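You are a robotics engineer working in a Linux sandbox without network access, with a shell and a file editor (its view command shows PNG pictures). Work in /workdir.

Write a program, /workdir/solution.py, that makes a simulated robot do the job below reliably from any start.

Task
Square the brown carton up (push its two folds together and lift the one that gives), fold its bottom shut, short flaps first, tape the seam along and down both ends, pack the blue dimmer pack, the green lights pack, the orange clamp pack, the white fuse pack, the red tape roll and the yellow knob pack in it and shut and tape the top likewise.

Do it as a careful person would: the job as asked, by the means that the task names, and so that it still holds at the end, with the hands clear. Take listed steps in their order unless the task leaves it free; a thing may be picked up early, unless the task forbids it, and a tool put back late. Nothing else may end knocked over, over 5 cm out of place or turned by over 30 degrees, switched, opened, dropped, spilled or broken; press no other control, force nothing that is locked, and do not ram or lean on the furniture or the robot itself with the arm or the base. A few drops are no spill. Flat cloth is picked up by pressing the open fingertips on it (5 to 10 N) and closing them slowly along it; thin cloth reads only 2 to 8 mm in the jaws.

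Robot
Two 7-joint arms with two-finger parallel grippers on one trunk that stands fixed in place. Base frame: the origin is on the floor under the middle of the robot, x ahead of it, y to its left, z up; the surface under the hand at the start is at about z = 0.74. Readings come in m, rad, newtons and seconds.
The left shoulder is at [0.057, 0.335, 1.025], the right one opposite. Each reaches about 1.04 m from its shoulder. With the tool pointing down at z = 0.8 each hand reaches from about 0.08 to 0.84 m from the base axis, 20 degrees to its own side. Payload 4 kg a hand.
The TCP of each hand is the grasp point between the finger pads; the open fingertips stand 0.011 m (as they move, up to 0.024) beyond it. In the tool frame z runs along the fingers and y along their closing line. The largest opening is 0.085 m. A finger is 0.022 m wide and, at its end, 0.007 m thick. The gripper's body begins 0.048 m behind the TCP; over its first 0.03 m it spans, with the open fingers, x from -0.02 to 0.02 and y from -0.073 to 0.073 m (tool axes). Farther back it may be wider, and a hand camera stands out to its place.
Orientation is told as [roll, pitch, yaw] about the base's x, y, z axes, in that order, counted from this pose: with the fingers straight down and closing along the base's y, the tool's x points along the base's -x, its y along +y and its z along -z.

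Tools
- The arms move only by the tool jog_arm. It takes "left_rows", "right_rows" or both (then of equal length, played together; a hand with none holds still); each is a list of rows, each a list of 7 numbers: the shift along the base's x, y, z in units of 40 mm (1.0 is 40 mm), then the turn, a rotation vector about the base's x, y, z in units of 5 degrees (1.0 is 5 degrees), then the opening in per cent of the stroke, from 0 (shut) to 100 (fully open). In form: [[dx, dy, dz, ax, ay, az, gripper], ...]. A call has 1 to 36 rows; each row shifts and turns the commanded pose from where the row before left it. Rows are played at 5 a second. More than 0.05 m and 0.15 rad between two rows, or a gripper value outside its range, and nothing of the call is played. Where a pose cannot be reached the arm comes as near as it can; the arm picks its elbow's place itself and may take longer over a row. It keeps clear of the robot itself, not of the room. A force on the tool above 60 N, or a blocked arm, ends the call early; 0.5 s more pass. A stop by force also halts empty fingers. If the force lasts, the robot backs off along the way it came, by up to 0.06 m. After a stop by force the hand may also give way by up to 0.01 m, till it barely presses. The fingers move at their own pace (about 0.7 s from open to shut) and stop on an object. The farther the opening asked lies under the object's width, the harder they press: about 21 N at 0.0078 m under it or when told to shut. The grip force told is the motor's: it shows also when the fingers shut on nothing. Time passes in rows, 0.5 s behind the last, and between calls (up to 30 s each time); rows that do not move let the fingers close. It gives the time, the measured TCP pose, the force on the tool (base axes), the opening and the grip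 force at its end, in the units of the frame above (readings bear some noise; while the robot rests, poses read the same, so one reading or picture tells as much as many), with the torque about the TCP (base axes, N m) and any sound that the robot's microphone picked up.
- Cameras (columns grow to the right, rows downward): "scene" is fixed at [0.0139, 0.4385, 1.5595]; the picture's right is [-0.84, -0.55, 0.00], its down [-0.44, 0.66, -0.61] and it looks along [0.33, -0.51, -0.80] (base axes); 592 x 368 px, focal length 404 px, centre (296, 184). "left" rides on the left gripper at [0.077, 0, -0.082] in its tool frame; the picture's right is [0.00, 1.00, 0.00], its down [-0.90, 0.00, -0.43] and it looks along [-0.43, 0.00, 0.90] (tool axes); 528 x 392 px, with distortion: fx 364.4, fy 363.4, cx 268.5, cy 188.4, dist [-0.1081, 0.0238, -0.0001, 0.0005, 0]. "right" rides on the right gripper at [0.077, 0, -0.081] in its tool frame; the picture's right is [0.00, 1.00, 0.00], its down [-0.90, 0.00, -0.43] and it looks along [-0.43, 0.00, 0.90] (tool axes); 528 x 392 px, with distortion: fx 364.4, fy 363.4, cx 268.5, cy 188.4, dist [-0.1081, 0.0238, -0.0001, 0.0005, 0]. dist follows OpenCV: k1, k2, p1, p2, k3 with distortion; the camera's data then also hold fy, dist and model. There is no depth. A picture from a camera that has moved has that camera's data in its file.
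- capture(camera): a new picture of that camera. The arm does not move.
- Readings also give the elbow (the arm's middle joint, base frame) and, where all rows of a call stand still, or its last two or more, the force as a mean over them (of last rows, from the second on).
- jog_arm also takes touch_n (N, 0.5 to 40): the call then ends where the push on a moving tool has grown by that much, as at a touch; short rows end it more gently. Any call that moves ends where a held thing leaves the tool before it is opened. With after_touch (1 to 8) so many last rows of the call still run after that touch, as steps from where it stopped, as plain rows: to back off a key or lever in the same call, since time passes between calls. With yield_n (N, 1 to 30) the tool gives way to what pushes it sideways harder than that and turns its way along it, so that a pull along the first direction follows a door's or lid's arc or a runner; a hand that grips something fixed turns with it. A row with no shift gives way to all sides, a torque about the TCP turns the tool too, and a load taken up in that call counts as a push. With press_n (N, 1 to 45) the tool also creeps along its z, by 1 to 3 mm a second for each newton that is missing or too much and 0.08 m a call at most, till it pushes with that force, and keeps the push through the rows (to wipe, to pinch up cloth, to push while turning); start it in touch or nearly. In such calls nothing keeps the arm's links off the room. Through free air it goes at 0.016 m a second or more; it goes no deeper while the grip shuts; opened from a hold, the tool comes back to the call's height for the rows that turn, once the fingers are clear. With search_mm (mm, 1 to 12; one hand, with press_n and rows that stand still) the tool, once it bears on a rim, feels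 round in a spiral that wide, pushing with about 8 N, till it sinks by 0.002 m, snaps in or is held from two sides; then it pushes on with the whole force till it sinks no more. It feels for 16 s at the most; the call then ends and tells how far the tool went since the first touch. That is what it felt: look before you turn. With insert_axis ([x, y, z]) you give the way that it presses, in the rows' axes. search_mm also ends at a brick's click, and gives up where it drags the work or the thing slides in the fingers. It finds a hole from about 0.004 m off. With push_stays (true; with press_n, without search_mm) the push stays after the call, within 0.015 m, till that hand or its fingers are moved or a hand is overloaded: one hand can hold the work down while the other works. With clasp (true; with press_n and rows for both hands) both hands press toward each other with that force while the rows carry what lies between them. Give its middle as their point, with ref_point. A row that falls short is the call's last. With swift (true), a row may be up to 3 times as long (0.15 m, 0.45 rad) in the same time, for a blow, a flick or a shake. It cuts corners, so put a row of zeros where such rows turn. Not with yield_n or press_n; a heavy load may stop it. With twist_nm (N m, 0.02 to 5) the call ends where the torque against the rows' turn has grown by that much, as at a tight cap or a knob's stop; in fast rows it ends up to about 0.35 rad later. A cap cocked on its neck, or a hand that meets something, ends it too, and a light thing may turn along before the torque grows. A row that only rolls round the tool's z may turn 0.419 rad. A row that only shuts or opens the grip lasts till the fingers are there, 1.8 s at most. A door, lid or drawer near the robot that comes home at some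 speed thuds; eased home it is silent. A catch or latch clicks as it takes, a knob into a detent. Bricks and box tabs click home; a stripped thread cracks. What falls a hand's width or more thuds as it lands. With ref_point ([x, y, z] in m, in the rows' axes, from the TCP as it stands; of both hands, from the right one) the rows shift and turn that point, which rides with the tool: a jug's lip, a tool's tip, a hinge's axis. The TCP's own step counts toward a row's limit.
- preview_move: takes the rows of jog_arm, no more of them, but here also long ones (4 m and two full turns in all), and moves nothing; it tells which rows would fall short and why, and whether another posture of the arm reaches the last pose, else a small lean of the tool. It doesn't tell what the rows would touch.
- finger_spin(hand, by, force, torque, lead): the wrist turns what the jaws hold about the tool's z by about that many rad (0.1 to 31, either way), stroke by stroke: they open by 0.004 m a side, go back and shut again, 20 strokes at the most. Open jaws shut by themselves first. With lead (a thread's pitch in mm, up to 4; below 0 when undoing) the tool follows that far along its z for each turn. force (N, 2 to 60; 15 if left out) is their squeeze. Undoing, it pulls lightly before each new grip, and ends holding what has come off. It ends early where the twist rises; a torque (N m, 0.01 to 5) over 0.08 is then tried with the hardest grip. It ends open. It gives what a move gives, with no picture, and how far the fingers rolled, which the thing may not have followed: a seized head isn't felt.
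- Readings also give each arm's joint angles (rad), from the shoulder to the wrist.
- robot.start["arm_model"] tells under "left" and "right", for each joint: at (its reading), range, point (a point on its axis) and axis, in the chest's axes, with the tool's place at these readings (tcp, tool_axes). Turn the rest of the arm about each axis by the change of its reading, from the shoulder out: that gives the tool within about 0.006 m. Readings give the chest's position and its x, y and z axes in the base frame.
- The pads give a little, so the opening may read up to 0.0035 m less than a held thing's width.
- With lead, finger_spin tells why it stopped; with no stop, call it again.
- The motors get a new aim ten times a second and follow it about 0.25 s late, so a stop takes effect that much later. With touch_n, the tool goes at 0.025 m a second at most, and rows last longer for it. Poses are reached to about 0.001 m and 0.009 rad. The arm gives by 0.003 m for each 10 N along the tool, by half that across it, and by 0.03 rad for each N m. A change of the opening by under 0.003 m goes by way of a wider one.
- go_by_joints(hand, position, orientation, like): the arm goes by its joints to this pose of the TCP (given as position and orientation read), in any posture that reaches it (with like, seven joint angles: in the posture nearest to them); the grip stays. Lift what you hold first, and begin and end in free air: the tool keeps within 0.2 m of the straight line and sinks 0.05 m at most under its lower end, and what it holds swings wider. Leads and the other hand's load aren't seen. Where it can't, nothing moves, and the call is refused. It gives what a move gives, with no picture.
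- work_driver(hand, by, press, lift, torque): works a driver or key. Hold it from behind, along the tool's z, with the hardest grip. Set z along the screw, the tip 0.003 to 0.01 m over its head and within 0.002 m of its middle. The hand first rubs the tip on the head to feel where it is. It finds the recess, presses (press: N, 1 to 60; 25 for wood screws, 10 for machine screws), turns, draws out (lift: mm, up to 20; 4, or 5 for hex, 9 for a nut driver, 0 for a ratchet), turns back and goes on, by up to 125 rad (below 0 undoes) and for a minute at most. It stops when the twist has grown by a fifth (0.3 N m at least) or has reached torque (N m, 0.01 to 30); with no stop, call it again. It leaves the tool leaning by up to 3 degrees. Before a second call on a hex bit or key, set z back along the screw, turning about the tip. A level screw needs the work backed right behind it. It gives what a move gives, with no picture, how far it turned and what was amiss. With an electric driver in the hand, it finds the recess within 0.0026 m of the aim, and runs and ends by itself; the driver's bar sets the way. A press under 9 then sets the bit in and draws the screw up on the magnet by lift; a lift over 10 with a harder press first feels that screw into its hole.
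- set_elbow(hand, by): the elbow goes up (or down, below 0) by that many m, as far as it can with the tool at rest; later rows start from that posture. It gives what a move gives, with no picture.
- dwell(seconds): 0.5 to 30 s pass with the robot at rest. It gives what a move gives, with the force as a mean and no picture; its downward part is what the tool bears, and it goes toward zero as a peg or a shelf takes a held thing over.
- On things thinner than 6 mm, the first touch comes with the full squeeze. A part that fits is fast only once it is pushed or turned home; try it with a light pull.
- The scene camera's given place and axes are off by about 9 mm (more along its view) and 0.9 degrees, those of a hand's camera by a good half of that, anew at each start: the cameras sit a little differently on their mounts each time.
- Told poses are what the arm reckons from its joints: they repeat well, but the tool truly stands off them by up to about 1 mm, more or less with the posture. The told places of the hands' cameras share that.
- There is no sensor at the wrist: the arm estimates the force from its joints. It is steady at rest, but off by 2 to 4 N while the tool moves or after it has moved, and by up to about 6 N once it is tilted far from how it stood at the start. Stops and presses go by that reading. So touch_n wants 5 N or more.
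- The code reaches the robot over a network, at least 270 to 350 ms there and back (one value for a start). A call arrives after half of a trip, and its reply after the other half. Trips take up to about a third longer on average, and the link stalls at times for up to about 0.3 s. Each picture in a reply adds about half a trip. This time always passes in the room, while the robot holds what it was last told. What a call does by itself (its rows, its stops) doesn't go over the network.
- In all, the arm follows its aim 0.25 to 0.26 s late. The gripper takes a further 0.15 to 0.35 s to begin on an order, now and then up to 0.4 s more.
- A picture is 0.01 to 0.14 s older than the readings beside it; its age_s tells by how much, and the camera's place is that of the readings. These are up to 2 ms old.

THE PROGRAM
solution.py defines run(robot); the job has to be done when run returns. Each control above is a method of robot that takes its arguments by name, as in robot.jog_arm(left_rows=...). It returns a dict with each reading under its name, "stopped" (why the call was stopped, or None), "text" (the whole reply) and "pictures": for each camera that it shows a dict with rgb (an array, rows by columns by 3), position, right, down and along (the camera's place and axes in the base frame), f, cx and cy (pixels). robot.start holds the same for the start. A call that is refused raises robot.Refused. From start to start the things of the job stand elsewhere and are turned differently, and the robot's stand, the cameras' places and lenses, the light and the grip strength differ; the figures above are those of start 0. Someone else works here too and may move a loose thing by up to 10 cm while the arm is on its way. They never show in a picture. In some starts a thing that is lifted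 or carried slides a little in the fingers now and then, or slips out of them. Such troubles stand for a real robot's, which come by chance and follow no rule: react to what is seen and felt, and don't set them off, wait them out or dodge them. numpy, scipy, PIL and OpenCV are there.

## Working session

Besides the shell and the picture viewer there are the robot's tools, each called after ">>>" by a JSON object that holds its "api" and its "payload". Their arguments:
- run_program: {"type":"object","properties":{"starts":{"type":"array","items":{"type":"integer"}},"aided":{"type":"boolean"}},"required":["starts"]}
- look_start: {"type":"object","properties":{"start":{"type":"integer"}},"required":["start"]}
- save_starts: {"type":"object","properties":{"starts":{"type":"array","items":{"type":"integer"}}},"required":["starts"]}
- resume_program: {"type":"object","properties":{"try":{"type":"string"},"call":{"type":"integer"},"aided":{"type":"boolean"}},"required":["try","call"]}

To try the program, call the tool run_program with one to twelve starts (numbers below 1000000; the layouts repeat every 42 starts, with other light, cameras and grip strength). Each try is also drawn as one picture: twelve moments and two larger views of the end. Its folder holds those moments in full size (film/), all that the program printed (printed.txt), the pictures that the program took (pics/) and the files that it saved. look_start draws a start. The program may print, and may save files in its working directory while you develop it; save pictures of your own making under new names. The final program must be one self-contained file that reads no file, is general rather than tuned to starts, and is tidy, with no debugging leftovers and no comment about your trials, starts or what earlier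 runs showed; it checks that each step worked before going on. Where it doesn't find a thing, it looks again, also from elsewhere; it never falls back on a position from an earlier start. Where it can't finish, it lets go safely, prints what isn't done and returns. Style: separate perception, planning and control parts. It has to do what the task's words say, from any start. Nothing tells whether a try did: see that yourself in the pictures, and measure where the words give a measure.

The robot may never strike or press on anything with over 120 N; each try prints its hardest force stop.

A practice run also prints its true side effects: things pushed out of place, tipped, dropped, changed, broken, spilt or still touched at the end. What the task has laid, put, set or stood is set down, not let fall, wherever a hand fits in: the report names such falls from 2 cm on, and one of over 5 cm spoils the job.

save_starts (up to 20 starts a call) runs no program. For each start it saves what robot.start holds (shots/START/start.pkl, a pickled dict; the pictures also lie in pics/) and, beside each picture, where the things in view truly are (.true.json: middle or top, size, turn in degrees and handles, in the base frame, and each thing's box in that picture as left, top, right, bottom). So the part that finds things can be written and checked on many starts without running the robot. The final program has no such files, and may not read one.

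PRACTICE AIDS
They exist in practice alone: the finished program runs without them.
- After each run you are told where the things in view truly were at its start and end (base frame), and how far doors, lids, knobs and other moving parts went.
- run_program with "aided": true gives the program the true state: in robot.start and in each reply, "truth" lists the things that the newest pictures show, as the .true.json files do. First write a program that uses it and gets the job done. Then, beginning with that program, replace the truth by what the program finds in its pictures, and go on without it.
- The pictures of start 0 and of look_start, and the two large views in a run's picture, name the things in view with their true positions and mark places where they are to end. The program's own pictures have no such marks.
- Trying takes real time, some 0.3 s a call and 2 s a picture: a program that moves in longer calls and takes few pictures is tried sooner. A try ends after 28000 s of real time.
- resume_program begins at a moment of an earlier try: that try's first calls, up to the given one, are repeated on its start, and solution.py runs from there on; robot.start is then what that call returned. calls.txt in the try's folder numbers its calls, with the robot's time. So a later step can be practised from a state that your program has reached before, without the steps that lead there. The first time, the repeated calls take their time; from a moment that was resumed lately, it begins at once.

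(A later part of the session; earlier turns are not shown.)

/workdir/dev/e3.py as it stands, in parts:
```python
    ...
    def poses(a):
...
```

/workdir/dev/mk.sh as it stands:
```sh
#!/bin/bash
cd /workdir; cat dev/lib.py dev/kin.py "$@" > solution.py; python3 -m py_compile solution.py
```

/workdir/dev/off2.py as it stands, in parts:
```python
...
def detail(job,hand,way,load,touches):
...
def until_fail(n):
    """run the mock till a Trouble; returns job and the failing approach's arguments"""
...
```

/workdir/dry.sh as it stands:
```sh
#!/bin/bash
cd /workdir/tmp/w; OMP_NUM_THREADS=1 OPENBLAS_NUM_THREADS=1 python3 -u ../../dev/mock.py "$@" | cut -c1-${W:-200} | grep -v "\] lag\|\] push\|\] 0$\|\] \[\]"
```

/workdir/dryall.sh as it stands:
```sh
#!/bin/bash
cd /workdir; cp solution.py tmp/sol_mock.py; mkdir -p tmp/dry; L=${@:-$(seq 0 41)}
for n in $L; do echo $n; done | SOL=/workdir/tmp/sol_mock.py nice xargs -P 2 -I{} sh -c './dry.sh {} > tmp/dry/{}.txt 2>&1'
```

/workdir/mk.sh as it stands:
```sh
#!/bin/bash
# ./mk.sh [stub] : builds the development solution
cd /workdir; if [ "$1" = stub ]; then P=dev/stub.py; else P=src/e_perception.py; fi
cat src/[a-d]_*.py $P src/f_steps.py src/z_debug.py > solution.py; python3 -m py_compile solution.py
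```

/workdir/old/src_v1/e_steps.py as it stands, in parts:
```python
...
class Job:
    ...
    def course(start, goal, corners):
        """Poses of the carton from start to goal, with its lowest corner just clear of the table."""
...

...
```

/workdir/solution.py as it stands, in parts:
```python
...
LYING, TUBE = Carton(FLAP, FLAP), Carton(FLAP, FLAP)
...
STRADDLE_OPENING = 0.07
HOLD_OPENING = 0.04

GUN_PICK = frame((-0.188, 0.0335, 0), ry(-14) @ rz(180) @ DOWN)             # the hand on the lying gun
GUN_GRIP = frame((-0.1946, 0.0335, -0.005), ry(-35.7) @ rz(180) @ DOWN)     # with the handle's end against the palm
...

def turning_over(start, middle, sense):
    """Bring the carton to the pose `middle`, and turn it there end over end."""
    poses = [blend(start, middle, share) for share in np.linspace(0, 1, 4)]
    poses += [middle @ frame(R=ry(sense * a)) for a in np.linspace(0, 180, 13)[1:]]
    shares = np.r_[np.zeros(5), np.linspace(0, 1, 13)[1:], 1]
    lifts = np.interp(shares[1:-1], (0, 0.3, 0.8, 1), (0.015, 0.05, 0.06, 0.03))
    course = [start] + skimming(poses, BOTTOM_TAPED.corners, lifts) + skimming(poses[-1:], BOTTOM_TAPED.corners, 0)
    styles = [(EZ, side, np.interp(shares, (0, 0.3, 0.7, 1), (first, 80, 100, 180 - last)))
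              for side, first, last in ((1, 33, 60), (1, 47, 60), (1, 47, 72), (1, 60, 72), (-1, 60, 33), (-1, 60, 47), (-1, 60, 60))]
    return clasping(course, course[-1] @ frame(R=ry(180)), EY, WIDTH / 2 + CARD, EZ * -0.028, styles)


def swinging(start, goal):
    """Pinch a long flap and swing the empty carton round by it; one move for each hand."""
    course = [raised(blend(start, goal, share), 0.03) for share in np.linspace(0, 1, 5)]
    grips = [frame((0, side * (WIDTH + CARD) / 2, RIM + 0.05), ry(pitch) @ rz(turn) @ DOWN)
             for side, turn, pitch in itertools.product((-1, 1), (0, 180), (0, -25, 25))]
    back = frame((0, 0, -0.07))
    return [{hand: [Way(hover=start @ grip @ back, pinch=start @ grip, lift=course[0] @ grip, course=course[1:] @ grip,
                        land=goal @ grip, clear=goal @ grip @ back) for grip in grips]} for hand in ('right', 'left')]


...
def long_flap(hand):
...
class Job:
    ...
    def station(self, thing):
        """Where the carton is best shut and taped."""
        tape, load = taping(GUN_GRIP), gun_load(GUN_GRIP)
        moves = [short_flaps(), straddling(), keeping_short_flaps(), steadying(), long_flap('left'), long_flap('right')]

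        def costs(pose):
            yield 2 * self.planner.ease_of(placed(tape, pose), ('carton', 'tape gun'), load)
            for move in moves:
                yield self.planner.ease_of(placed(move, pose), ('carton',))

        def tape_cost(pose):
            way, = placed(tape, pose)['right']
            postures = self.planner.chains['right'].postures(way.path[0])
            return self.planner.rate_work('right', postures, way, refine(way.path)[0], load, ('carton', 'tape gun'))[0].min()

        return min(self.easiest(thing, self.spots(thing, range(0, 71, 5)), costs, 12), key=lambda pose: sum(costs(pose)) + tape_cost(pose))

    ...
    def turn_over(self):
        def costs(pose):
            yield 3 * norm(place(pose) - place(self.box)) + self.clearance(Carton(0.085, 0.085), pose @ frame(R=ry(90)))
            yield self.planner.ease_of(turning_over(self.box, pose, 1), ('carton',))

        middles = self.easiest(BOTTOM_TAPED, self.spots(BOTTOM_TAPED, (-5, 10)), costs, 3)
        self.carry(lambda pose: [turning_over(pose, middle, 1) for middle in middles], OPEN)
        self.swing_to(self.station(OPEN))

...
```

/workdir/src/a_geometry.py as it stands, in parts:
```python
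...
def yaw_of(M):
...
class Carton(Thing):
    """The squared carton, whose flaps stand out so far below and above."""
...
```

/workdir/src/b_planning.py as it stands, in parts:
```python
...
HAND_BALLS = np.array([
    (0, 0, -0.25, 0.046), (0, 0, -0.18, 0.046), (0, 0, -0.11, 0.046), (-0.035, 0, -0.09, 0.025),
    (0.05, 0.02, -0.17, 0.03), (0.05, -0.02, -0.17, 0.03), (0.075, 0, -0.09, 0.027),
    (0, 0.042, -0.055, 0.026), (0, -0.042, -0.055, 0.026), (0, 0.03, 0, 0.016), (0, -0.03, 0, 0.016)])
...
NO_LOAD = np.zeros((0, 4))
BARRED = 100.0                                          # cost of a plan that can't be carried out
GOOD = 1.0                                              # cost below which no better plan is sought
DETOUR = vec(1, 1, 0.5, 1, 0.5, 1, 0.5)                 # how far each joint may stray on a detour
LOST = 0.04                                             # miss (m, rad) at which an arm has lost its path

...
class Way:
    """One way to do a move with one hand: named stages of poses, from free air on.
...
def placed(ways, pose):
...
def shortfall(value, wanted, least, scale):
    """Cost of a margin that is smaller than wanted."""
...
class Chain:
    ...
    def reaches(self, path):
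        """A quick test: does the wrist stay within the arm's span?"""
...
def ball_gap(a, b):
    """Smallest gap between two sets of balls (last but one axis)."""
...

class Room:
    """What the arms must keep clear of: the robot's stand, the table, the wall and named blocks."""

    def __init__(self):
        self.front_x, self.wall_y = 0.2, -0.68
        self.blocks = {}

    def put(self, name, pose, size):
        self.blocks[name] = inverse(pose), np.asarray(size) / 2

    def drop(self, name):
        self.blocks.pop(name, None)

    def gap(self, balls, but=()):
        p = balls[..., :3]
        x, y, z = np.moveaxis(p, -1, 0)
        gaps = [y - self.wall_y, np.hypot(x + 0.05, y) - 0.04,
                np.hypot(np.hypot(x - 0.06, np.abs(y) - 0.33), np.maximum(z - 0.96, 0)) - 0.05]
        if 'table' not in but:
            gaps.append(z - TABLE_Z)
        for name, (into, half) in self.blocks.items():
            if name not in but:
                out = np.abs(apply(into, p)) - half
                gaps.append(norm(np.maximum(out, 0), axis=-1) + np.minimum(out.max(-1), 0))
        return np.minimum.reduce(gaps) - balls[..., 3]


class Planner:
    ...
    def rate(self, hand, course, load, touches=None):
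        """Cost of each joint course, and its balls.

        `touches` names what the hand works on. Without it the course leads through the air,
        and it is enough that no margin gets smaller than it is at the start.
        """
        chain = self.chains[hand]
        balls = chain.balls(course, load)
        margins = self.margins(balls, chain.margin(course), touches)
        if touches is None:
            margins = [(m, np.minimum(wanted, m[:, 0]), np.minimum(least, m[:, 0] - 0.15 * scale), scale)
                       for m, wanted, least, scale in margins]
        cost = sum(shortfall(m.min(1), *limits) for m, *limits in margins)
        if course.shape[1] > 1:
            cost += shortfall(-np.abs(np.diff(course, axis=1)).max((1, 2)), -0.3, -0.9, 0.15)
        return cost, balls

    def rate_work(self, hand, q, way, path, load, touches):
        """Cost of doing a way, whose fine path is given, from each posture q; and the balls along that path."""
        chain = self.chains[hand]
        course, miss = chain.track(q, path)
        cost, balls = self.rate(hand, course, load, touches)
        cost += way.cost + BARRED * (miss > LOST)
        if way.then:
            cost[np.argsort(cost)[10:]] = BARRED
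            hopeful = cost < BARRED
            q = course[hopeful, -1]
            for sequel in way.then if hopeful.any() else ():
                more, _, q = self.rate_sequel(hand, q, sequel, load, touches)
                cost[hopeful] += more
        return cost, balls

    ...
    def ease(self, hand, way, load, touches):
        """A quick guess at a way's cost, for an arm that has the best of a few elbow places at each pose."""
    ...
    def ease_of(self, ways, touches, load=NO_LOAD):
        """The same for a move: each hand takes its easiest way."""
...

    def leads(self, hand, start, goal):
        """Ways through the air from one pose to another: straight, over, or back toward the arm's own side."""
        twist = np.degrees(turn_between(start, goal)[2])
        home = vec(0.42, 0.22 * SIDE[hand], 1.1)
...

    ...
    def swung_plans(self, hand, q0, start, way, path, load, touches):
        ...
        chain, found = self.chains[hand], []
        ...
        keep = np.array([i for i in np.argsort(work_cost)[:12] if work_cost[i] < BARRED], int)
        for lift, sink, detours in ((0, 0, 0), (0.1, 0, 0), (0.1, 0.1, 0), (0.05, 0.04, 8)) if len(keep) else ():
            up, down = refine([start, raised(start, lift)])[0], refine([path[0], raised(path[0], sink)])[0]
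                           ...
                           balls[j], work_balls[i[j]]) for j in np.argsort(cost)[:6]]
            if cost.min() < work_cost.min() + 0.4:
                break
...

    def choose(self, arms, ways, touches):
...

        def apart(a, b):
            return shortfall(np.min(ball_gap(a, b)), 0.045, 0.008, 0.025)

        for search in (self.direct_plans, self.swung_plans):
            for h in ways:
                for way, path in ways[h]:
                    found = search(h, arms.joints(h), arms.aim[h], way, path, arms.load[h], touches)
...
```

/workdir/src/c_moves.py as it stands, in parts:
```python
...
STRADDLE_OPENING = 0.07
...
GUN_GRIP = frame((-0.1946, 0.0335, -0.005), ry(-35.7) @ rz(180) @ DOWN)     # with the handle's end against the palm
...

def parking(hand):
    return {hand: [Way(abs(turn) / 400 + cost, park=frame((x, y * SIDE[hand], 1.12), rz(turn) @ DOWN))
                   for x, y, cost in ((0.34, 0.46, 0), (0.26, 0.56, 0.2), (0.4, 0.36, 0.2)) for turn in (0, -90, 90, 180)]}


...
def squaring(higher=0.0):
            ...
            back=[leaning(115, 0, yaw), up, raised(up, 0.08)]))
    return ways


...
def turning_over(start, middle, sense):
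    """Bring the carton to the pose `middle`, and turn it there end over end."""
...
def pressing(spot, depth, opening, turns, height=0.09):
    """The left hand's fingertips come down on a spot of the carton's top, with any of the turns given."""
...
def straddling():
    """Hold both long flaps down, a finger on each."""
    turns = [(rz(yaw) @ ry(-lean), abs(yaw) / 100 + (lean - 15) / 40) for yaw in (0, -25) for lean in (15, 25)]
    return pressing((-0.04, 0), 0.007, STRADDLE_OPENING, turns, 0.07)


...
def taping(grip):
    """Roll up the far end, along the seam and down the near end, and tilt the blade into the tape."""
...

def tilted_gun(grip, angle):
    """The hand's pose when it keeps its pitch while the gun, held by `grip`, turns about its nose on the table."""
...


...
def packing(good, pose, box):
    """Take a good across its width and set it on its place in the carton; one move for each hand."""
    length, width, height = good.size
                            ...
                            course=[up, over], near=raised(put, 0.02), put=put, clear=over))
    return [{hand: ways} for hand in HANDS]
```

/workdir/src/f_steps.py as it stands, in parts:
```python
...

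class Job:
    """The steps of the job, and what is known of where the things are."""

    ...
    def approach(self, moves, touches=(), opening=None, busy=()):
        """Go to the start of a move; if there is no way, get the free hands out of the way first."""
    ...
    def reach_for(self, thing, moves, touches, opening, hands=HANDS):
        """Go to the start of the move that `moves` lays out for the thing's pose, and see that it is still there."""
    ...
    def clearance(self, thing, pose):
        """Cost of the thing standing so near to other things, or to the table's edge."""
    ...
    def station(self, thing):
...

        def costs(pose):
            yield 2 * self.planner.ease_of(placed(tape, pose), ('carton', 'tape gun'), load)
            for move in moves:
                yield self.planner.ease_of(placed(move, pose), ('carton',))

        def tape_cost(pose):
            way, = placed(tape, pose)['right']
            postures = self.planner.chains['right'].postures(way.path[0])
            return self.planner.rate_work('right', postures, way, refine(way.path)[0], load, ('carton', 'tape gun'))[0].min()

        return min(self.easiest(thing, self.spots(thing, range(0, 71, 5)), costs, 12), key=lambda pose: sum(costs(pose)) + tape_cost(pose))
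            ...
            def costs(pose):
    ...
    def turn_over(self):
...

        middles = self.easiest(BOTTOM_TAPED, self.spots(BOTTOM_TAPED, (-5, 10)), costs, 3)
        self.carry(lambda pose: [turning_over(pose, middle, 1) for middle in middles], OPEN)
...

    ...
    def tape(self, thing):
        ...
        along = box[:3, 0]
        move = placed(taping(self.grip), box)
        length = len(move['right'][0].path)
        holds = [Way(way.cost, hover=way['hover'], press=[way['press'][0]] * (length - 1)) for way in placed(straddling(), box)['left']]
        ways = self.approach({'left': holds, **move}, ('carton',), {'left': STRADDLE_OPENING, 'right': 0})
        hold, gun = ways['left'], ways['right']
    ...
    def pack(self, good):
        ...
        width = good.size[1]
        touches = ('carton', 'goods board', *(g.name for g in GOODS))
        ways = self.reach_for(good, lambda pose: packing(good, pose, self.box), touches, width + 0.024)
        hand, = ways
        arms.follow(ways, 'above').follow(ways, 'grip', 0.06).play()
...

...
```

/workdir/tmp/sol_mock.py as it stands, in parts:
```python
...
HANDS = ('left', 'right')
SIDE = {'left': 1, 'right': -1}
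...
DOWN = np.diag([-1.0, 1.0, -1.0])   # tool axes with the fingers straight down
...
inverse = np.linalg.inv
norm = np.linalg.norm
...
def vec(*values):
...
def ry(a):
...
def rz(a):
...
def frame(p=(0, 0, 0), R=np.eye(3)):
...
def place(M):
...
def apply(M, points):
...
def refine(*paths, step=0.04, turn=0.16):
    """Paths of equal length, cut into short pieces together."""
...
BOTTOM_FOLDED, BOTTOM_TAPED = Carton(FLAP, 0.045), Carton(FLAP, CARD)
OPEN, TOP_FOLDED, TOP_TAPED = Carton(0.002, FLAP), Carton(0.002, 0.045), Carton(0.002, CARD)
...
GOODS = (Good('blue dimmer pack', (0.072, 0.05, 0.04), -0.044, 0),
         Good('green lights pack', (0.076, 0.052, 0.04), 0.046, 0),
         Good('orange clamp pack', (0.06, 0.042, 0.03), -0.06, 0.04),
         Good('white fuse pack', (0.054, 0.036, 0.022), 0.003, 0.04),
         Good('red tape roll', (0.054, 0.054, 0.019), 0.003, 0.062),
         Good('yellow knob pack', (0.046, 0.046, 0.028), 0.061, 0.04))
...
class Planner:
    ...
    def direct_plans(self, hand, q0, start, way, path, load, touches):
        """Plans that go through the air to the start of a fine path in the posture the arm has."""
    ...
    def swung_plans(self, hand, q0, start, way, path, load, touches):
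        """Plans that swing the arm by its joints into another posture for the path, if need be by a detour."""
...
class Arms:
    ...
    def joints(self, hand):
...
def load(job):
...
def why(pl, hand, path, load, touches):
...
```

```bash
cd /workdir && cat > tmp/t5.py <<'E'
exec(open('/workdir/dev/off2.py').read())
job,last=until_fail(int(sys.argv[1])); os.environ['LEAD']='1'
arms=job.arms; pl=job.planner
for h in sys.argv[2:]:
  print(arms.joints(h).round(2),place(arms.aim[h]).round(3))
  for move in last['moves'] if isinstance(last['moves'],list) else [last['moves']]:
    for w in move.get(h,[])[:2]:
        print(place(w.path[0]).round(3), why(pl,h,w.path,arms.load[h],last['touches']))
        a=(h,arms.joints(h),arms.aim[h],w,refine(w.path)[0],arms.load[h],last['touches'])
        print('direct'); P=pl.direct_plans(*a); print('swung'); P+=pl.swung_plans(*a)
        for p in sorted(P,key=lambda p:p.cost)[:2]: print(p.cost,[q.round(2) for q in p.postures])
print({k:(place(inverse(v[0])).round(2),v[1].round(2)) for k,v in job.room.blocks.items()})
E
(python3 tmp/t5.py 4 right > tmp/o1.txt 2>&1 & python3 tmp/t5.py 39 left right > tmp/o2.txt 2>&1; wait); cut -c1-400 tmp/o1.txt tmp/o2.txt
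```

```text
4 tape its top the arms find no way to do it
[ 0.23  0.9   1.83  1.78  2.04 -1.67 -1.41] [ 0.437 -0.572  0.995]
[ 0.515 -0.034  1.118] right span 0.62-0.70 cost 0.0 arm 0.106 hand 0.019@(7, 10) own 0.217 margin 0.34@(4, 5) jump 0.20 miss 0.009 n 28/16
direct
      lead right 1 cost 210.7 arm 0.094@0 hand -0.003@(12, 10) own 0.031@11 margin -0.69 jump 0.22
      lead right 1 cost 210.7 arm 0.094@0 hand 0.018@(17, 10) own 0.010@12 margin -0.69 jump 0.22
      lead right 1 cost 211.7 arm 0.094@0 hand 0.015@(17, 10) own -0.005@13 margin -0.71 jump 0.19
swung
      lead right 9 cost 106.5 arm 0.080@5 hand -0.096@(22, 12) own 0.209@0 margin 0.37 jump 0.14
      lead right 9 cost 107.2 arm 0.078@7 hand -0.101@(24, 12) own 0.201@3 margin 0.20 jump 0.15
      lead right 9 cost 106.3 arm 0.083@6 hand -0.083@(23, 12) own 0.201@3 margin 0.20 jump 0.16
      lead right 72 cost 102.4 arm 0.071@5 hand -0.013@(23, 10) own 0.206@2 margin 0.29 jump 0.20
104.66573140434218 [array([-0.18, -0.07, -0.29,  1.25,  1.72,  0.  , -1.31]), array([-0.28,  1.28, -2.07,  1.01,  0.67,  1.62, -1.77])]
104.77251727957568 [array([ 1.  ,  0.6 ,  0.13,  0.86,  0.98, -0.13, -1.26]), array([-0.35,  0.99, -1.42,  1.  ,  0.03,  1.49, -1.39])]
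{'leaflet': (array([ 0.75, -0.2 ,  0.84]), array([0.06, 0.23, 0.18])), 'clutter': (array([0.7 , 0.48, 0.74]), array([0.17, 0.22, 0.09])), 'carton': (array([ 0.45, -0.09,  0.81]), array([0.1 , 0.07, 0.07])), 'goods board': (array([0.44, 0.14, 0.75]), array([0.14, 0.1 , 0.01]))}
39 pack the blue dimmer pack the arms find no way to do it
[ 0.09 -0.03  0.52  1.65  0.02  1.52 -2.72] [0.34 0.46 1.12]
[ 0.396 -0.046  0.891] left span 0.48-0.69 cost 0.0 arm 0.074 hand 0.032@(27, 8) own 0.186 margin 0.34@(21, 5) jump 0.21 miss 0.003 n 20/33
direct
      lead left 1 cost 214.5 arm 0.128@14 hand 0.005@(14, 9) own 0.135@3 margin -1.31 jump 0.14
      lead left 1 cost 214.8 arm 0.128@17 hand 0.005@(17, 9) own 0.147@3 margin -1.35 jump 0.12
      lead left 1 cost 214.5 arm 0.128@16 hand 0.005@(16, 9) own 0.151@2 margin -1.31 jump 0.13
swung
      lead left 12 cost 101.5 arm 0.127@25 hand 0.005@(27, 9) own 0.160@0 margin 0.34 jump 0.12
      lead left 12 cost 101.9 arm 0.127@27 hand 0.005@(29, 9) own 0.160@3 margin 0.20 jump 0.13
      lead left 12 cost 101.9 arm 0.114@31 hand 0.005@(31, 9) own 0.160@3 margin 0.20 jump 0.15
      lead left 96 cost 101.5 arm 0.114@28 hand 0.005@(28, 9) own 0.160@0 margin 0.34 jump 0.17
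102.42487057621443 [array([ 0.6 ,  0.62, -0.54,  1.66, -2.52, -0.94, -1.51])]
102.4840031773714 [array([ 0.31,  0.86, -1.15,  1.65, -2.08, -1.25, -1.83])]
[ 0.4   -0.046  0.891] left span 0.55-0.69 cost 0.0 arm 0.074 hand 0.032@(19, 8) own 0.210 margin 0.28@(11, 5) jump 0.23 miss 0.006 n 50/25
direct
      lead left 1 cost 101.6 arm 0.124@20 hand 0.003@(20, 8) own 0.158@3 margin 0.34 jump 0.10
      lead left 1 cost 101.6 arm 0.124@20 hand 0.003@(20, 8) own 0.159@1 margin 0.34 jump 0.10
      lead left 1 cost 101.6 arm 0.124@22 hand 0.003@(22, 8) own 0.159@1 margin 0.34 jump 0.13
      lead left 1 cost 236.5 arm 0.124@24 hand 0.003@(24, 8) own 0.143@3 margin -3.94 jump 0.24
      lead left 1 cost 236.9 arm 0.124@24 hand 0.003@(24, 8) own 0.147@2 margin -3.99 jump 0.23
      lead left 1 cost 236.4 arm 0.124@25 hand 0.003@(25, 8) own 0.150@2 margin -3.92 jump 0.23
swung
      lead left 12 cost 101.6 arm 0.119@27 hand 0.003@(27, 8) own 0.160@0 margin 0.34 jump 0.07
      lead left 12 cost 102.0 arm 0.119@29 hand 0.003@(29, 8) own 0.160@3 margin 0.20 jump 0.13
      lead left 12 cost 102.0 arm 0.116@31 hand 0.003@(31, 8) own 0.160@3 margin 0.20 jump 0.13
      lead left 96 cost 101.6 arm 0.116@28 hand 0.003@(28, 8) own 0.160@0 margin 0.34 jump 0.09
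102.26831826493043 [array([ 0.26,  0.93, -0.99,  1.34,  0.56,  1.32, -1.32])]
102.26917413920158 [array([ 0.33,  0.86, -0.81,  1.35,  0.42,  1.27, -1.21])]
[ 0.79  0.61  2.09  1.66  2.61 -1.78  1.27] [ 0.34 -0.46  1.12]
[ 0.396 -0.046  0.891] right span 0.38-0.46 cost 0.0 arm 0.074 hand 0.032@(27, 9) own 0.205 margin 0.45@(27, 3) jump 0.13 miss 0.006 n 24/33
direct
      lead right 1 cost 103.7 arm 0.030@12 hand -0.014@(11, 9) own 0.101@5 margin 0.22 jump 0.11
      lead right 1 cost 204.2 arm 0.046@14 hand -0.004@(13, 9) own 0.101@7 margin 0.04 jump 0.11
      lead right 1 cost 104.4 arm 0.039@15 hand -0.007@(14, 9) own 0.117@7 margin 0.05 jump 0.09
swung
      lead right 12 cost 101.5 arm 0.127@0 hand 0.005@(27, 9) own 0.154@0 margin 0.26 jump 0.11
      lead right 12 cost 203.6 arm 0.127@0 hand 0.005@(29, 9) own 0.154@0 margin 0.00 jump 0.13
      lead right 12 cost 203.6 arm 0.127@0 hand 0.005@(31, 9) own 0.154@0 margin 0.00 jump 0.14
      lead right 96 cost 102.5 arm 0.127@0 hand 0.005@(28, 9) own 0.154@0 margin 0.13 jump 0.16
102.40987258774491 [array([ 0.57,  0.42, -0.3 ,  1.93,  0.42,  0.69,  2.08])]
102.44526470759057 [array([ 1.05,  0.4 ,  0.34,  1.95, -0.  ,  0.64,  2.49])]
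[ 0.4   -0.046  0.891] right span 0.38-0.54 cost 0.0 arm 0.074 hand 0.032@(19, 8) own 0.202 margin 0.41@(8, 5) jump 0.17 miss 0.005 n 35/25
direct
      lead right 1 cost 425.1 arm -0.053@19 hand -0.016@(18, 8) own -0.068@17 margin -1.30 jump 0.16
      lead right 1 cost 423.2 arm -0.033@19 hand -0.009@(19, 8) own -0.058@17 margin -1.25 jump 0.14
      lead right 1 cost 424.0 arm -0.043@20 hand -0.009@(20, 8) own -0.064@18 margin -1.26 jump 0.18
      lead right 1 cost 205.2 arm 0.078@11 hand -0.011@(22, 8) own 0.154@0 margin -0.10 jump 0.12
      lead right 1 cost 205.1 arm 0.074@12 hand -0.005@(23, 8) own 0.154@0 margin -0.12 jump 0.13
      lead right 1 cost 205.2 arm 0.079@10 hand -0.007@(23, 8) own 0.154@0 margin -0.12 jump 0.11
swung
      lead right 12 cost 101.8 arm 0.127@9 hand -0.000@(19, 9) own 0.154@0 margin 0.26 jump 0.13
      lead right 12 cost 203.7 arm 0.126@27 hand 0.003@(29, 8) own 0.154@0 margin 0.00 jump 0.15
      lead right 12 cost 203.7 arm 0.127@0 hand 0.003@(31, 8) own 0.154@0 margin 0.00 jump 0.16
      lead right 96 cost 102.6 arm 0.125@14 hand 0.003@(28, 8) own 0.154@0 margin 0.13 jump 0.17
102.79812698814501 [array([ 0.75,  0.6 ,  0.2 ,  1.58, -0.23,  1.17, -0.37])]
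102.82881287168873 [array([ 0.96,  0.64,  0.54,  1.58, -0.42,  1.23, -0.2 ])]
{'leaflet': (array([ 0.7 , -0.27,  0.84]), array([0.06, 0.23, 0.18])), 'clutter': (array([0.65, 0.42, 0.74]), array([0.17, 0.22, 0.09])), 'carton': (array([ 0.4 , -0.22,  0.83]), array([0.1 , 0.07, 0.09])), 'goods board': (array([0.39, 0.09, 0.75]), array([0.14, 0.1 , 0.01])), 'blue dimmer pack': (array([ 0.4 , -0.05,  0.77]), array([0.04, 0.02, 0.02])), 'green lights pack': (array([ 0.29, -0.05, 
```

```bash
cd /workdir && python3 - <<'E'
def sub(f,a,b,n=1):
    s=open(f).read(); assert a in s,(f,a); open(f,'w').write(s.replace(a,b) if n==0 else s.replace(a,b,n))
P='src/b_planning.py'; M='src/c_moves.py'; S='src/f_steps.py'
sub(P,"""        and it is enough that no margin gets smaller than it is at the start.""","""        and it is enough that no margin gets smaller than it is at the course's ends.""")
sub(P,"""            margins = [(m, np.minimum(wanted, m[:, 0]), np.minimum(least, m[:, 0] - 0.15 * scale), scale)
                       for m, wanted, least, scale in margins]""","""            ends = [np.minimum(m[:, 0], np.maximum(m[:, -1], 0)) for m, *_ in margins]
            margins = [(m, np.minimum(wanted, end), np.minimum(least, end - 0.15 * scale), scale)
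                       for end, (m, wanted, least, scale) in zip(ends, margins)]""")
sub(P,"((0, 0, 0), (0.1, 0, 0), (0.1, 0.1, 0), (0.05, 0.04, 8))","SWINGS")
sub(P,"LOST = 0.04 ","SWINGS = ((0, 0, 0), (0.1, 0, 0), (0.1, 0.1, 0), (0.05, 0.04, 8), (0.16, 0.04, 30))    # lift, sink, detours tried\nLOST = 0.04 ")
sub(P,"""            if cost.min() < work_cost.min() + 0.4:""","""            if cost.min() < (BARRED if detours else work_cost.min() + 0.4):""")
sub(P,"""    def leads(self, hand, start, goal):""","""    def rate_pair(self, ways, touches, loads):
        \"\"\"Cost of a two-handed move from the best postures, however these are reached.\"\"\"
        fine, options = iter(refine(*(way.path for h in HANDS for way in ways[h]))), []
        for h in HANDS:
            starts = [(self.chains[h].postures(path[0]), way, path) for way, path in zip(ways[h], fine) if self.chains[h].reaches(path)]
            rated = [self.rate_work(h, *start, loads[h], touches) for start in starts if len(start[0])]
            if not rated:
                return BARRED
            options.append([np.concatenate([part[i][np.argsort(part[0])[:4]] for part in rated]) for i in (0, 1)])
        (left, left_balls), (right, right_balls) = options
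        return min(a + b + apart(A, B) for a, A in zip(left, left_balls) for b, B in zip(right, right_balls))

    def squeeze(self, poses, touches):
        \"\"\"Cost of how near a hand comes to things at these poses.\"\"\"
        balls = np.concatenate([np.column_stack([apply(pose, HAND_BALLS[:, :3]), HAND_BALLS[:, 3]]) for pose in poses])
        return shortfall(self.room.gap(balls, touches).min(), 0.02, -0.006, 0.012)

    def leads(self, hand, start, goal):""")
sub(P,"""
        def apart(a, b):
            return shortfall(np.min(ball_gap(a, b)), 0.045, 0.008, 0.025)

""","\n")
sub(P,"""class Room:""","""def apart(a, b):
    \"\"\"Cost of two arms coming so near to each other.\"\"\"
    return shortfall(np.min(ball_gap(a, b)), 0.045, 0.008, 0.025)


class Room:""")
sub(M,"""def parking(hand):
    return {hand: [Way(abs(turn) / 400 + cost, park=frame((x, y * SIDE[hand], 1.12), rz(turn) @ DOWN))
                   for x, y, cost in ((0.34, 0.46, 0), (0.26, 0.56, 0.2), (0.4, 0.36, 0.2)) for turn in (0, -90, 90, 180)]}""",
"""def parking(hand, work):
    \"\"\"Hold the hand high on its own side, well away from the place of work.\"\"\"
    spots = [vec(x, y * SIDE[hand], 1.12) for x, y in ((0.4, 0.36), (0.36, 0.46), (0.32, 0.56), (0.28, 0.66))]
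    return {hand: [Way(abs(turn) / 400 + 0.1 * i + 8 * max(0, 0.42 - norm((spot - work)[:2])), park=frame(spot, rz(turn) @ DOWN))
                   for i, spot in enumerate(spots) for turn in (0, -90, 90, 180)]}""")
sub(S,"parking(hand)","parking(hand, place(self.box))")
sub(M,"""    turns = [(rz(yaw) @ ry(-lean), abs(yaw) / 100 + (lean - 15) / 40) for yaw in (0, -25) for lean in (15, 25)]
    return pressing((-0.04, 0), 0.007, STRADDLE_OPENING, turns, 0.07)""","""    turns = [(rz(yaw) @ ry(-lean), abs(yaw) / 150) for yaw, lean in ((0, 8), (0, 15), (-25, 8), (-25, 15), (-40, 22))]
    return pressing((-0.047, 0), 0.007, STRADDLE_OPENING, turns, 0.07)""")
sub(M,"""def tilted_gun(""","""def starting_tape(grip):
    \"\"\"The left hand holds the flaps down while the right one begins to tape.\"\"\"
    move = taping(grip)
    rest = len(move['right'][0].path) - 1
    return {'left': [Way(way.cost, hover=way['hover'], press=[way['press'][0]] * rest) for way in straddling()['left']], **move}


def tilted_gun(""")
sub(S,"""        move = placed(taping(self.grip), box)
        length = len(move['right'][0].path)
        holds = [Way(way.cost, hover=way['hover'], press=[way['press'][0]] * (length - 1)) for way in placed(straddling(), box)['left']]
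        ways = self.approach({'left': holds, **move}, ('carton',), {'left': STRADDLE_OPENING, 'right': 0})""","""        ways = self.approach(placed(starting_tape(self.grip), box), ('carton',), {'left': STRADDLE_OPENING, 'right': 0})""")
sub(S,"""        def costs(pose):
            yield 2 * self""","""        def costs(pose):
            if thing is OPEN:
                yield max(shortfall(outside(thing, pose, place(self.poses[good.name])), 0.11, 0.05, 0.04) for good in GOODS)
            yield 2 * self""")
sub(S,"""            way, = placed(tape, pose)['right']
            postures = self.planner.chains['right'].postures(way.path[0])
            return self.planner.rate_work('right', postures, way, refine(way.path)[0], load, ('carton', 'tape gun'))[0].min()
""","""            return self.planner.rate_pair(placed(starting_tape(GUN_GRIP), pose), ('carton', 'tape gun'), {'left': NO_LOAD, 'right': load})
""")
sub(S,"""class Job:""","""def outside(thing, pose, point):
    \"\"\"How far a point lies outside a thing.\"\"\"
    return norm(np.maximum(np.abs(apply(inverse(pose), point) - thing.middle) - thing.size / 2, 0))


class Job:""")
sub(S,"""        touches = ('carton', 'goods board', *(g.name for g in GOODS))
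        ways = self.reach_for(good, lambda pose: packing(good, pose, self.box), touches, width + 0.024)
""","""        touches = ('goods board', *(g.name for g in GOODS))

        def moves(pose):
            ways = packing(good, pose, self.box)
            for way in ways:
                way.cost += self.planner.squeeze([way[stage][0] for stage in ('hover', 'grip')], ('table', *touches))
            return [{hand: ways} for hand in HANDS]

        ways = self.reach_for(good, moves, ('carton', *touches), width + 0.024)
""")
sub(M,"    return [{hand: ways} for hand in HANDS]\n","    return ways\n")
sub(M,"set it on its place in the carton; one move for each hand.","set it on its place in the carton: the ways, for either hand.")
sub(S,"self.spots(BOTTOM_TAPED, (-5, 10))","self.spots(BOTTOM_TAPED, (-20, -5, 10, 25))")
E
./mk.sh stub && time ./dryall.sh 4 5 10 11 13 14 31 38 39 28; for n in 4 5 10 11 13 14 31 38 39 28; do echo -n "$n: "; grep -h "spot station\|FAILED\|DONE" tmp/dry/$n.txt | sed 's/^\[[^]]*\] *//; s/spot station//; s/0\. //g; s/  */ /g' | cut -c1-160 | tr '\n' '|'; echo; done
```

```text
4:  5.4s [ 0.45 -0.095] 30 0.7 [0.1 0.2 ]| 4.9s [ 0.41 -0.145] 55 0.0 [ 0.4 ]|FAILED (Trouble('the arms find no way to do it'), ['<lambda>', 'tape', 'approach'])|
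5:  6.4s [ 0.38 -0.17] 55 0.2 [1.4 ]| 5.8s [ 0.36 -0.195] 60 0.0 [ 0.4 ]|FAILED (Trouble('the arms find no way to do it'), ['<lambda>', 'tape', 'approach'])|
10:  4.9s [ 0.38 -0.17] 55 0.3 [1.4 ]| 4.6s [ 0.36 -0.195] 60 0.0 [ 0.4 ]|FAILED (Trouble('the arms find no way to do it'), ['<lambda>', 'tape', 'approach'])|
11:  5.6s [ 0.38 -0.22] 50 0.4 [1.1 0.3 ]| 5.5s [ 0.38 -0.245] 50 0.4 [0.1 0.2 0.3 ]|DONE|
13:  4.7s [ 0.38 -0.145] 60 0.2 [2.2 ]| 4.1s [ 0.36 -0.145] 65 0.0 [0.2 0.2 ]|FAILED (Trouble('the arms find no way to do it'), ['<lambda>', 'tape', 'approach'])|
14:  5.5s [ 0.38 -0.17] 55 0.2 [1.4 ]| 5.1s [ 0.36 -0.195] 60 0.0 [ 0.4 ]|DONE|
31:  4.1s [ 0.4 -0.045] 40 1.0 [0.8 ]|FAILED (Trouble('there is no room on the table that the arms reach'), ['turn_over', '_spy_easiest', 'easiest'])|
38:  5.3s [ 0.4 -0.27] 40 0.9 [1.1 0.2 0.6 0.3 ]| 6.2s [ 0.38 -0.27] 45 0.3 [0.8 0.4 0.3 ]|DONE|
39:  6.0s [ 0.38 -0.17] 55 1.0 [1.4 ]| 4.0s [ 0.36 -0.22] 55 0.7 [1.2 2. 0.2 0.2 ]|FAILED (Trouble('the arms find no way to do it'), ['<lambda>', 'tape', 'approach'])|
28:  5.4s [ 0.38 -0.22] 50 0.1 [1. 0.3 ]| 5.6s [ 0.38 -0.245] 50 0.0 [ 0.2 0.3 ]|DONE|
real	5m0.081s
user	9m19.182s
sys	0m2.987s
```

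```bash
cd /workdir && (python3 tmp/t5.py 4 right > tmp/o1.txt 2>&1 & python3 tmp/t5.py 13 right > tmp/o2.txt 2>&1; wait); cut -c1-300 tmp/o1.txt tmp/o2.txt; tail -8 tmp/dry/4.txt;  tail -8 tmp/dry/5.txt
```

```text
4 tape its top the arms find no way to do it
[ 0.23  0.9   1.83  1.78  2.04 -1.67 -1.41] [ 0.437 -0.572  0.995]
[ 0.515 -0.084  1.118] right span 0.61-0.69 cost 0.0 arm 0.104 hand 0.019@(7, 10) own 0.214 margin 0.33@(4, 5) jump 0.18 miss 0.007 n 48/16
direct
      lead right 1 cost 207.3 arm 0.094@0 hand -0.003@(11, 10) own 0.023@11 margin -0.59 jump 0.22
      lead right 1 cost 207.1 arm 0.094@0 hand 0.018@(17, 10) own 0.006@12 margin -0.59 jump 0.21
      lead right 1 cost 207.9 arm 0.094@0 hand 0.017@(16, 10) own -0.009@14 margin -0.64 jump 0.22
swung
      lead right 9 cost 105.5 arm 0.071@17 hand -0.093@(22, 12) own 0.209@0 margin 0.37 jump 0.14
      lead right 9 cost 106.3 arm 0.073@7 hand -0.101@(23, 12) own 0.201@3 margin 0.20 jump 0.15
      lead right 9 cost 106.2 arm 0.079@7 hand -0.098@(23, 12) own 0.201@3 margin 0.20 jump 0.16
      lead right 72 cost 102.3 arm 0.066@5 hand -0.029@(23, 10) own 0.206@2 margin 0.29 jump 0.19
      lead right 270 cost 102.2 arm 0.072@7 hand 0.001@(25, 10) own 0.187@4 margin 0.09 jump 0.18
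104.21446258304137 [array([ 0.3 , -0.55,  0.35,  1.88,  1.16, -0.39, -1.48]), array([-0.42,  0.89, -1.18,  1.02, -0.19,  1.57, -1.2 ])]
104.48342579301136 [array([ 0.17, -0.38,  0.39,  1.53,  0.82, -0.86, -1.31]), array([-0.38,  0.81, -0.98,  1.02, -0.35,  1.6 , -1.1 ])]
{'leaflet': (array([ 0.75, -0.2 ,  0.84]), array([0.06, 0.23, 0.18])), 'clutter': (array([0.7 , 0.48, 0.74]), array([0.17, 0.22, 0.09])), 'carton': (array([ 0.45, -0.14,  0.81]), array([0.1 , 0.07, 0.07])), 'goods board': (array([0.44, 0.14, 0.75]), array([0.14, 0.1 , 0.01]))}
13 tape its top the arms find no way to do it
[ 0.21  1.13  2.16  1.92  1.97 -1.98 -1.28] [ 0.405 -0.542  0.995]
[ 0.393 -0.063  1.118] right span 0.59-0.65 cost 0.0 arm 0.111 hand 0.019@(7, 10) own 0.207 margin 0.26@(11, 5) jump 0.11 miss 0.005 n 21/16
direct
      lead right 1 cost 314.2 arm 0.094@13 hand -0.006@(11, 10) own -0.065@13 margin -1.17 jump 0.12
      lead right 1 cost 213.0 arm 0.094@17 hand 0.018@(17, 10) own -0.065@17 margin -1.17 jump 0.09
      lead right 1 cost 213.1 arm 0.094@14 hand 0.016@(13, 10) own -0.065@14 margin -1.17 jump 0.12
swung
      lead right 8 cost 106.1 arm 0.055@7 hand -0.101@(21, 12) own 0.162@1 margin 0.06 jump 0.17
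      lead right 8 cost 206.9 arm 0.049@9 hand -0.093@(24, 11) own 0.147@3 margin -0.07 jump 0.17
      lead right 8 cost 207.3 arm 0.057@9 hand -0.106@(23, 12) own 0.147@3 margin -0.07 jump 0.18
      lead right 64 cost 204.7 arm 0.049@8 hand -0.059@(23, 11) own 0.158@2 margin -0.00 jump 0.27
      lead right 240 cost 101.7 arm 0.089@7 hand 0.018@(30, 10) own 0.137@4 margin -0.15 jump 0.24
104.14232432456372 [array([ 0.27,  0.4 , -0.39,  1.27,  1.19, -0.75, -1.44]), array([-0.31,  1.17, -1.86,  1.13,  0.29,  1.74, -1.49])]
104.18072855917472 [array([ 0.81,  0.4 ,  0.08,  1.14,  1.2 , -0.39, -1.52]), array([-0.31,  1.18, -1.87,  1.13,  0.3 ,  1.75, -1.5 ])]
{'leaflet': (array([ 0.7 , -0.21,  0.84]), array([0.06, 0.23, 0.18])), 'clutter': (array([0.65, 0.48, 0.74]), array([0.17, 0.22, 0.09])), 'carton': (array([ 0.36, -0.14,  0.81]), array([0.1 , 0.07, 0.07])), 'goods board': (array([0.34, 0.18, 0.75]), array([0.14, 0.1 , 0.01]))}
[178 415s] STEP 9 pack the white fuse pack call 178
[188 432s] STEP 10 pack the red tape roll call 188
[198 448s] STEP 11 pack the yellow knob pack call 198
[208 466s] STEP 12 fold its top shut call 208
[233 533s] STEP 13 tape its top call 233
[248 560s]   plan main tape 0.7s cost 100.0 []
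[249 567s]   plan main tape 0.9s cost 100.0 []
[249 567s] FAILED (Trouble('the arms find no way to do it'), ['<lambda>', 'tape', 'approach'])
[180 415s] STEP 10 pack the red tape roll call 180
[190 432s] STEP 11 pack the yellow knob pack call 190
[190 432s]   plan main pack 0.6s cost 100.0 []
[200 448s] STEP 12 fold its top shut call 200
[225 514s] STEP 13 tape its top call 225
[237 536s]   plan main tape 0.7s cost 100.0 []
[238 542s]   plan main tape 0.9s cost 100.0 []
[238 542s] FAILED (Trouble('the arms find no way to do it'), ['<lambda>', 'tape', 'approach'])
```

```bash
cd /workdir && cat > tmp/sub.py <<'E'
def sub(f,a,b,n=1):
    f={'A':'src/a_geometry.py','P':'src/b_planning.py','M':'src/c_moves.py','C':'src/d_control.py','E':'src/e_perception.py','S':'src/f_steps.py','Z':'src/z_debug.py','T':'dev/stub.py'}.get(f,f); f='/workdir/'+f
    s=open(f).read(); assert a in s,(f,a); open(f,'w').write(s.replace(a,b) if n==0 else s.replace(a,b,n))
E
python3 - <<'E'
exec(open('/workdir/tmp/sub.py').read())
sub('P',"cost += way.cost + BARRED * (miss > LOST)\n","cost += way.cost + BARRED * (miss > LOST) + BENT_BACK * (course[:, -1, 5] < 0)\n")
sub('P',"DETOUR = ","BENT_BACK = 2.5                                         # cost of ending with the wrist bent the other way\nDETOUR = ")
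E
./mk.sh stub; cat > tmp/t6.py <<'E'
exec(open('/workdir/dev/off2.py').read())
job,last=until_fail(31); self=job
print({k:(place(inverse(v[0])).round(2),v[1].round(2)) for k,v in job.room.blocks.items()})
R=[]
for pose in self.spots(BOTTOM_TAPED, (-20,-5,10,25)):
    a,b=self.clearance(BOTTOM_TAPED,pose),self.clearance(Carton(0.085, 0.085), pose @ frame(R=ry(90)))
    if a+b<BARRED: R.append((self.planner.ease_of(turning_over(self.box, pose, 1), ('carton',)),a,b,pose))
R.sort(key=lambda r:sum(r[:3])); print(len(R))
for r in R[:3]: print(np.round(r[:3],1),place(r[3]),yaw_of(r[3]))
m=turning_over(self.box,R[0][3],1)
for h in HANDS:
    e=[self.planner.ease(h,w,NO_LOAD,('carton',)) for w in m[h]]; print(h,np.round(e,1)); detail(job,h,m[h][int(np.argmin(e))],NO_LOAD,('carton',))
E
python3 tmp/t6.py | cut -c1-900
```

```text
31 turn it over there is no room on the table that the arms reach
{'leaflet': (array([ 0.69, -0.16,  0.84]), array([0.06, 0.23, 0.18])), 'clutter': (array([0.65, 0.52, 0.74]), array([0.17, 0.22, 0.09])), 'carton': (array([ 0.4 , -0.04,  0.83]), array([0.1 , 0.07, 0.09])), 'goods board': (array([0.38, 0.19, 0.75]), array([0.14, 0.1 , 0.01])), 'blue dimmer pack': (array([0.48, 0.24, 0.77]), array([0.04, 0.02, 0.02])), 'green lights pack': (array([0.48, 0.13, 0.77]), array([0.04, 0.03, 0.02])), 'orange clamp pack': (array([0.38, 0.24, 0.77]), array([0.03, 0.02, 0.02])), 'white fuse pack': (array([0.38, 0.14, 0.76]), array([0.03, 0.02, 0.01])), 'red tape roll': (array([0.29, 0.24, 0.76]), array([0.03, 0.03, 0.01])), 'yellow knob pack': (array([0.28, 0.14, 0.76]), array([0.02, 0.02, 0.01])), 'tape gun': (array([ 0.41, -0.48,  0.77]), array([0.15, 0.06, 0.03]))}
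136
[100.4   0.    0.1] [ 0.38   -0.07    0.8605] -5.0
[100.4   0.    0.1] [ 0.38   -0.095   0.8605] -5.0
[100.4   0.    0.2] [ 0.38   -0.12    0.8605] -5.0
left [100. 100. 100. 100. 100. 100. 100.]
span  [0.3  0.25 0.27 0.28 0.29 0.33 0.39 0.42 0.43 0.41 0.38 0.37 0.35 0.32 0.3  0.29 0.29 0.31 0.36 0.36 0.36 0.36]
right [100.  100.    0.4 203.7 100.  100.  100. ]
span  [0.6  0.58 0.57 0.57 0.48 0.39 0.3  0.34 0.36 0.35 0.34 0.33 0.31 0.28 0.26 0.25 0.26 0.29 0.32 0.32 0.33 0.32]
swiv  [0. 0. 0. 0. 0. 0. 0. 0. 0. 0. 0. 0. 0. 0. 0. 0. 0. 0. 0. 0. 0. 0.]
arm   [0.12  0.053 0.07  0.079 0.122 0.126 0.129 0.127 0.123 0.12  0.1   0.072 0.048 0.073 0.102 0.118 0.119 0.116 0.093 0.063 0.061 0.124]
hand  [0.082 0.024 0.04  0.049 0.091 0.102 0.102 0.114 0.12  0.107 0.101 0.096 0.082 0.101 0.119 0.126 0.135 0.12  0.088 0.058 0.057 0.148]
own   [0.222 0.242 0.249 0.246 0.254 0.224 0.176 0.182 0.176 0.157 0.137 0.126 0.12  0.1   0.093 0.095 0.103 0.125 0.153 0.161 0.158 0.135]
j6    [0.39 0.56 0.61 0.59 0.82 1.03 1.18 0.93 0.74 0.62 0.57 0.56 0.58 0.6  0.64 0.68 0.72 0.78 0.82 0.83 0.84 0.74]
```

```bash
cd /workdir && python3 - <<'E'
exec(open('/workdir/tmp/sub.py').read())
sub('M',"def turning_over(start, middle, sense):","def turning_over(start, middle):")
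sub('M',"ry(sense * a)","ry(a)")
sub('M',"((1, 33, 60), (1, 47, 60), (1, 47, 72), (1, 60, 72), (-1, 60, 33), (-1, 60, 47), (-1, 60, 60))]","TURNING_STYLES]")
sub('M',"HOLD_OPENING = 0.04\n","HOLD_OPENING = 0.04\nTURNING_STYLES = ((1, 33, 60), (1, 33, 72), (1, 47, 60), (1, 47, 72), (1, 60, 72), (-1, 60, 33), (-1, 60, 47), (-1, 60, 60))\n")
sub('M',"def swinging(start, goal):",'''def reaching_sides():
    """The first part of turning the carton over."""
    return {hand: [Way(hover=way['hover'], near=way['near']) for way in ways]
            for hand, ways in turning_over(np.eye(4), np.eye(4)).items()}


def swinging(start, goal):''')
sub('S',"turning_over(self.box, pose, 1)","turning_over(self.box, pose)")
sub('S',"turning_over(pose, middle, 1)","turning_over(pose, middle)")
sub('S',"long_flap('left'), long_flap('right')]\n","long_flap('left'), long_flap('right')]\n        moves += [reaching_sides()] if thing is TUBE else []\n")
E
./mk.sh stub && (./dryall.sh 4 5 10 13 31 39 > /dev/null 2>&1 &) ; sleep 1; cp solution.py tmp/sol_a.py
```

```text
(no output)
```

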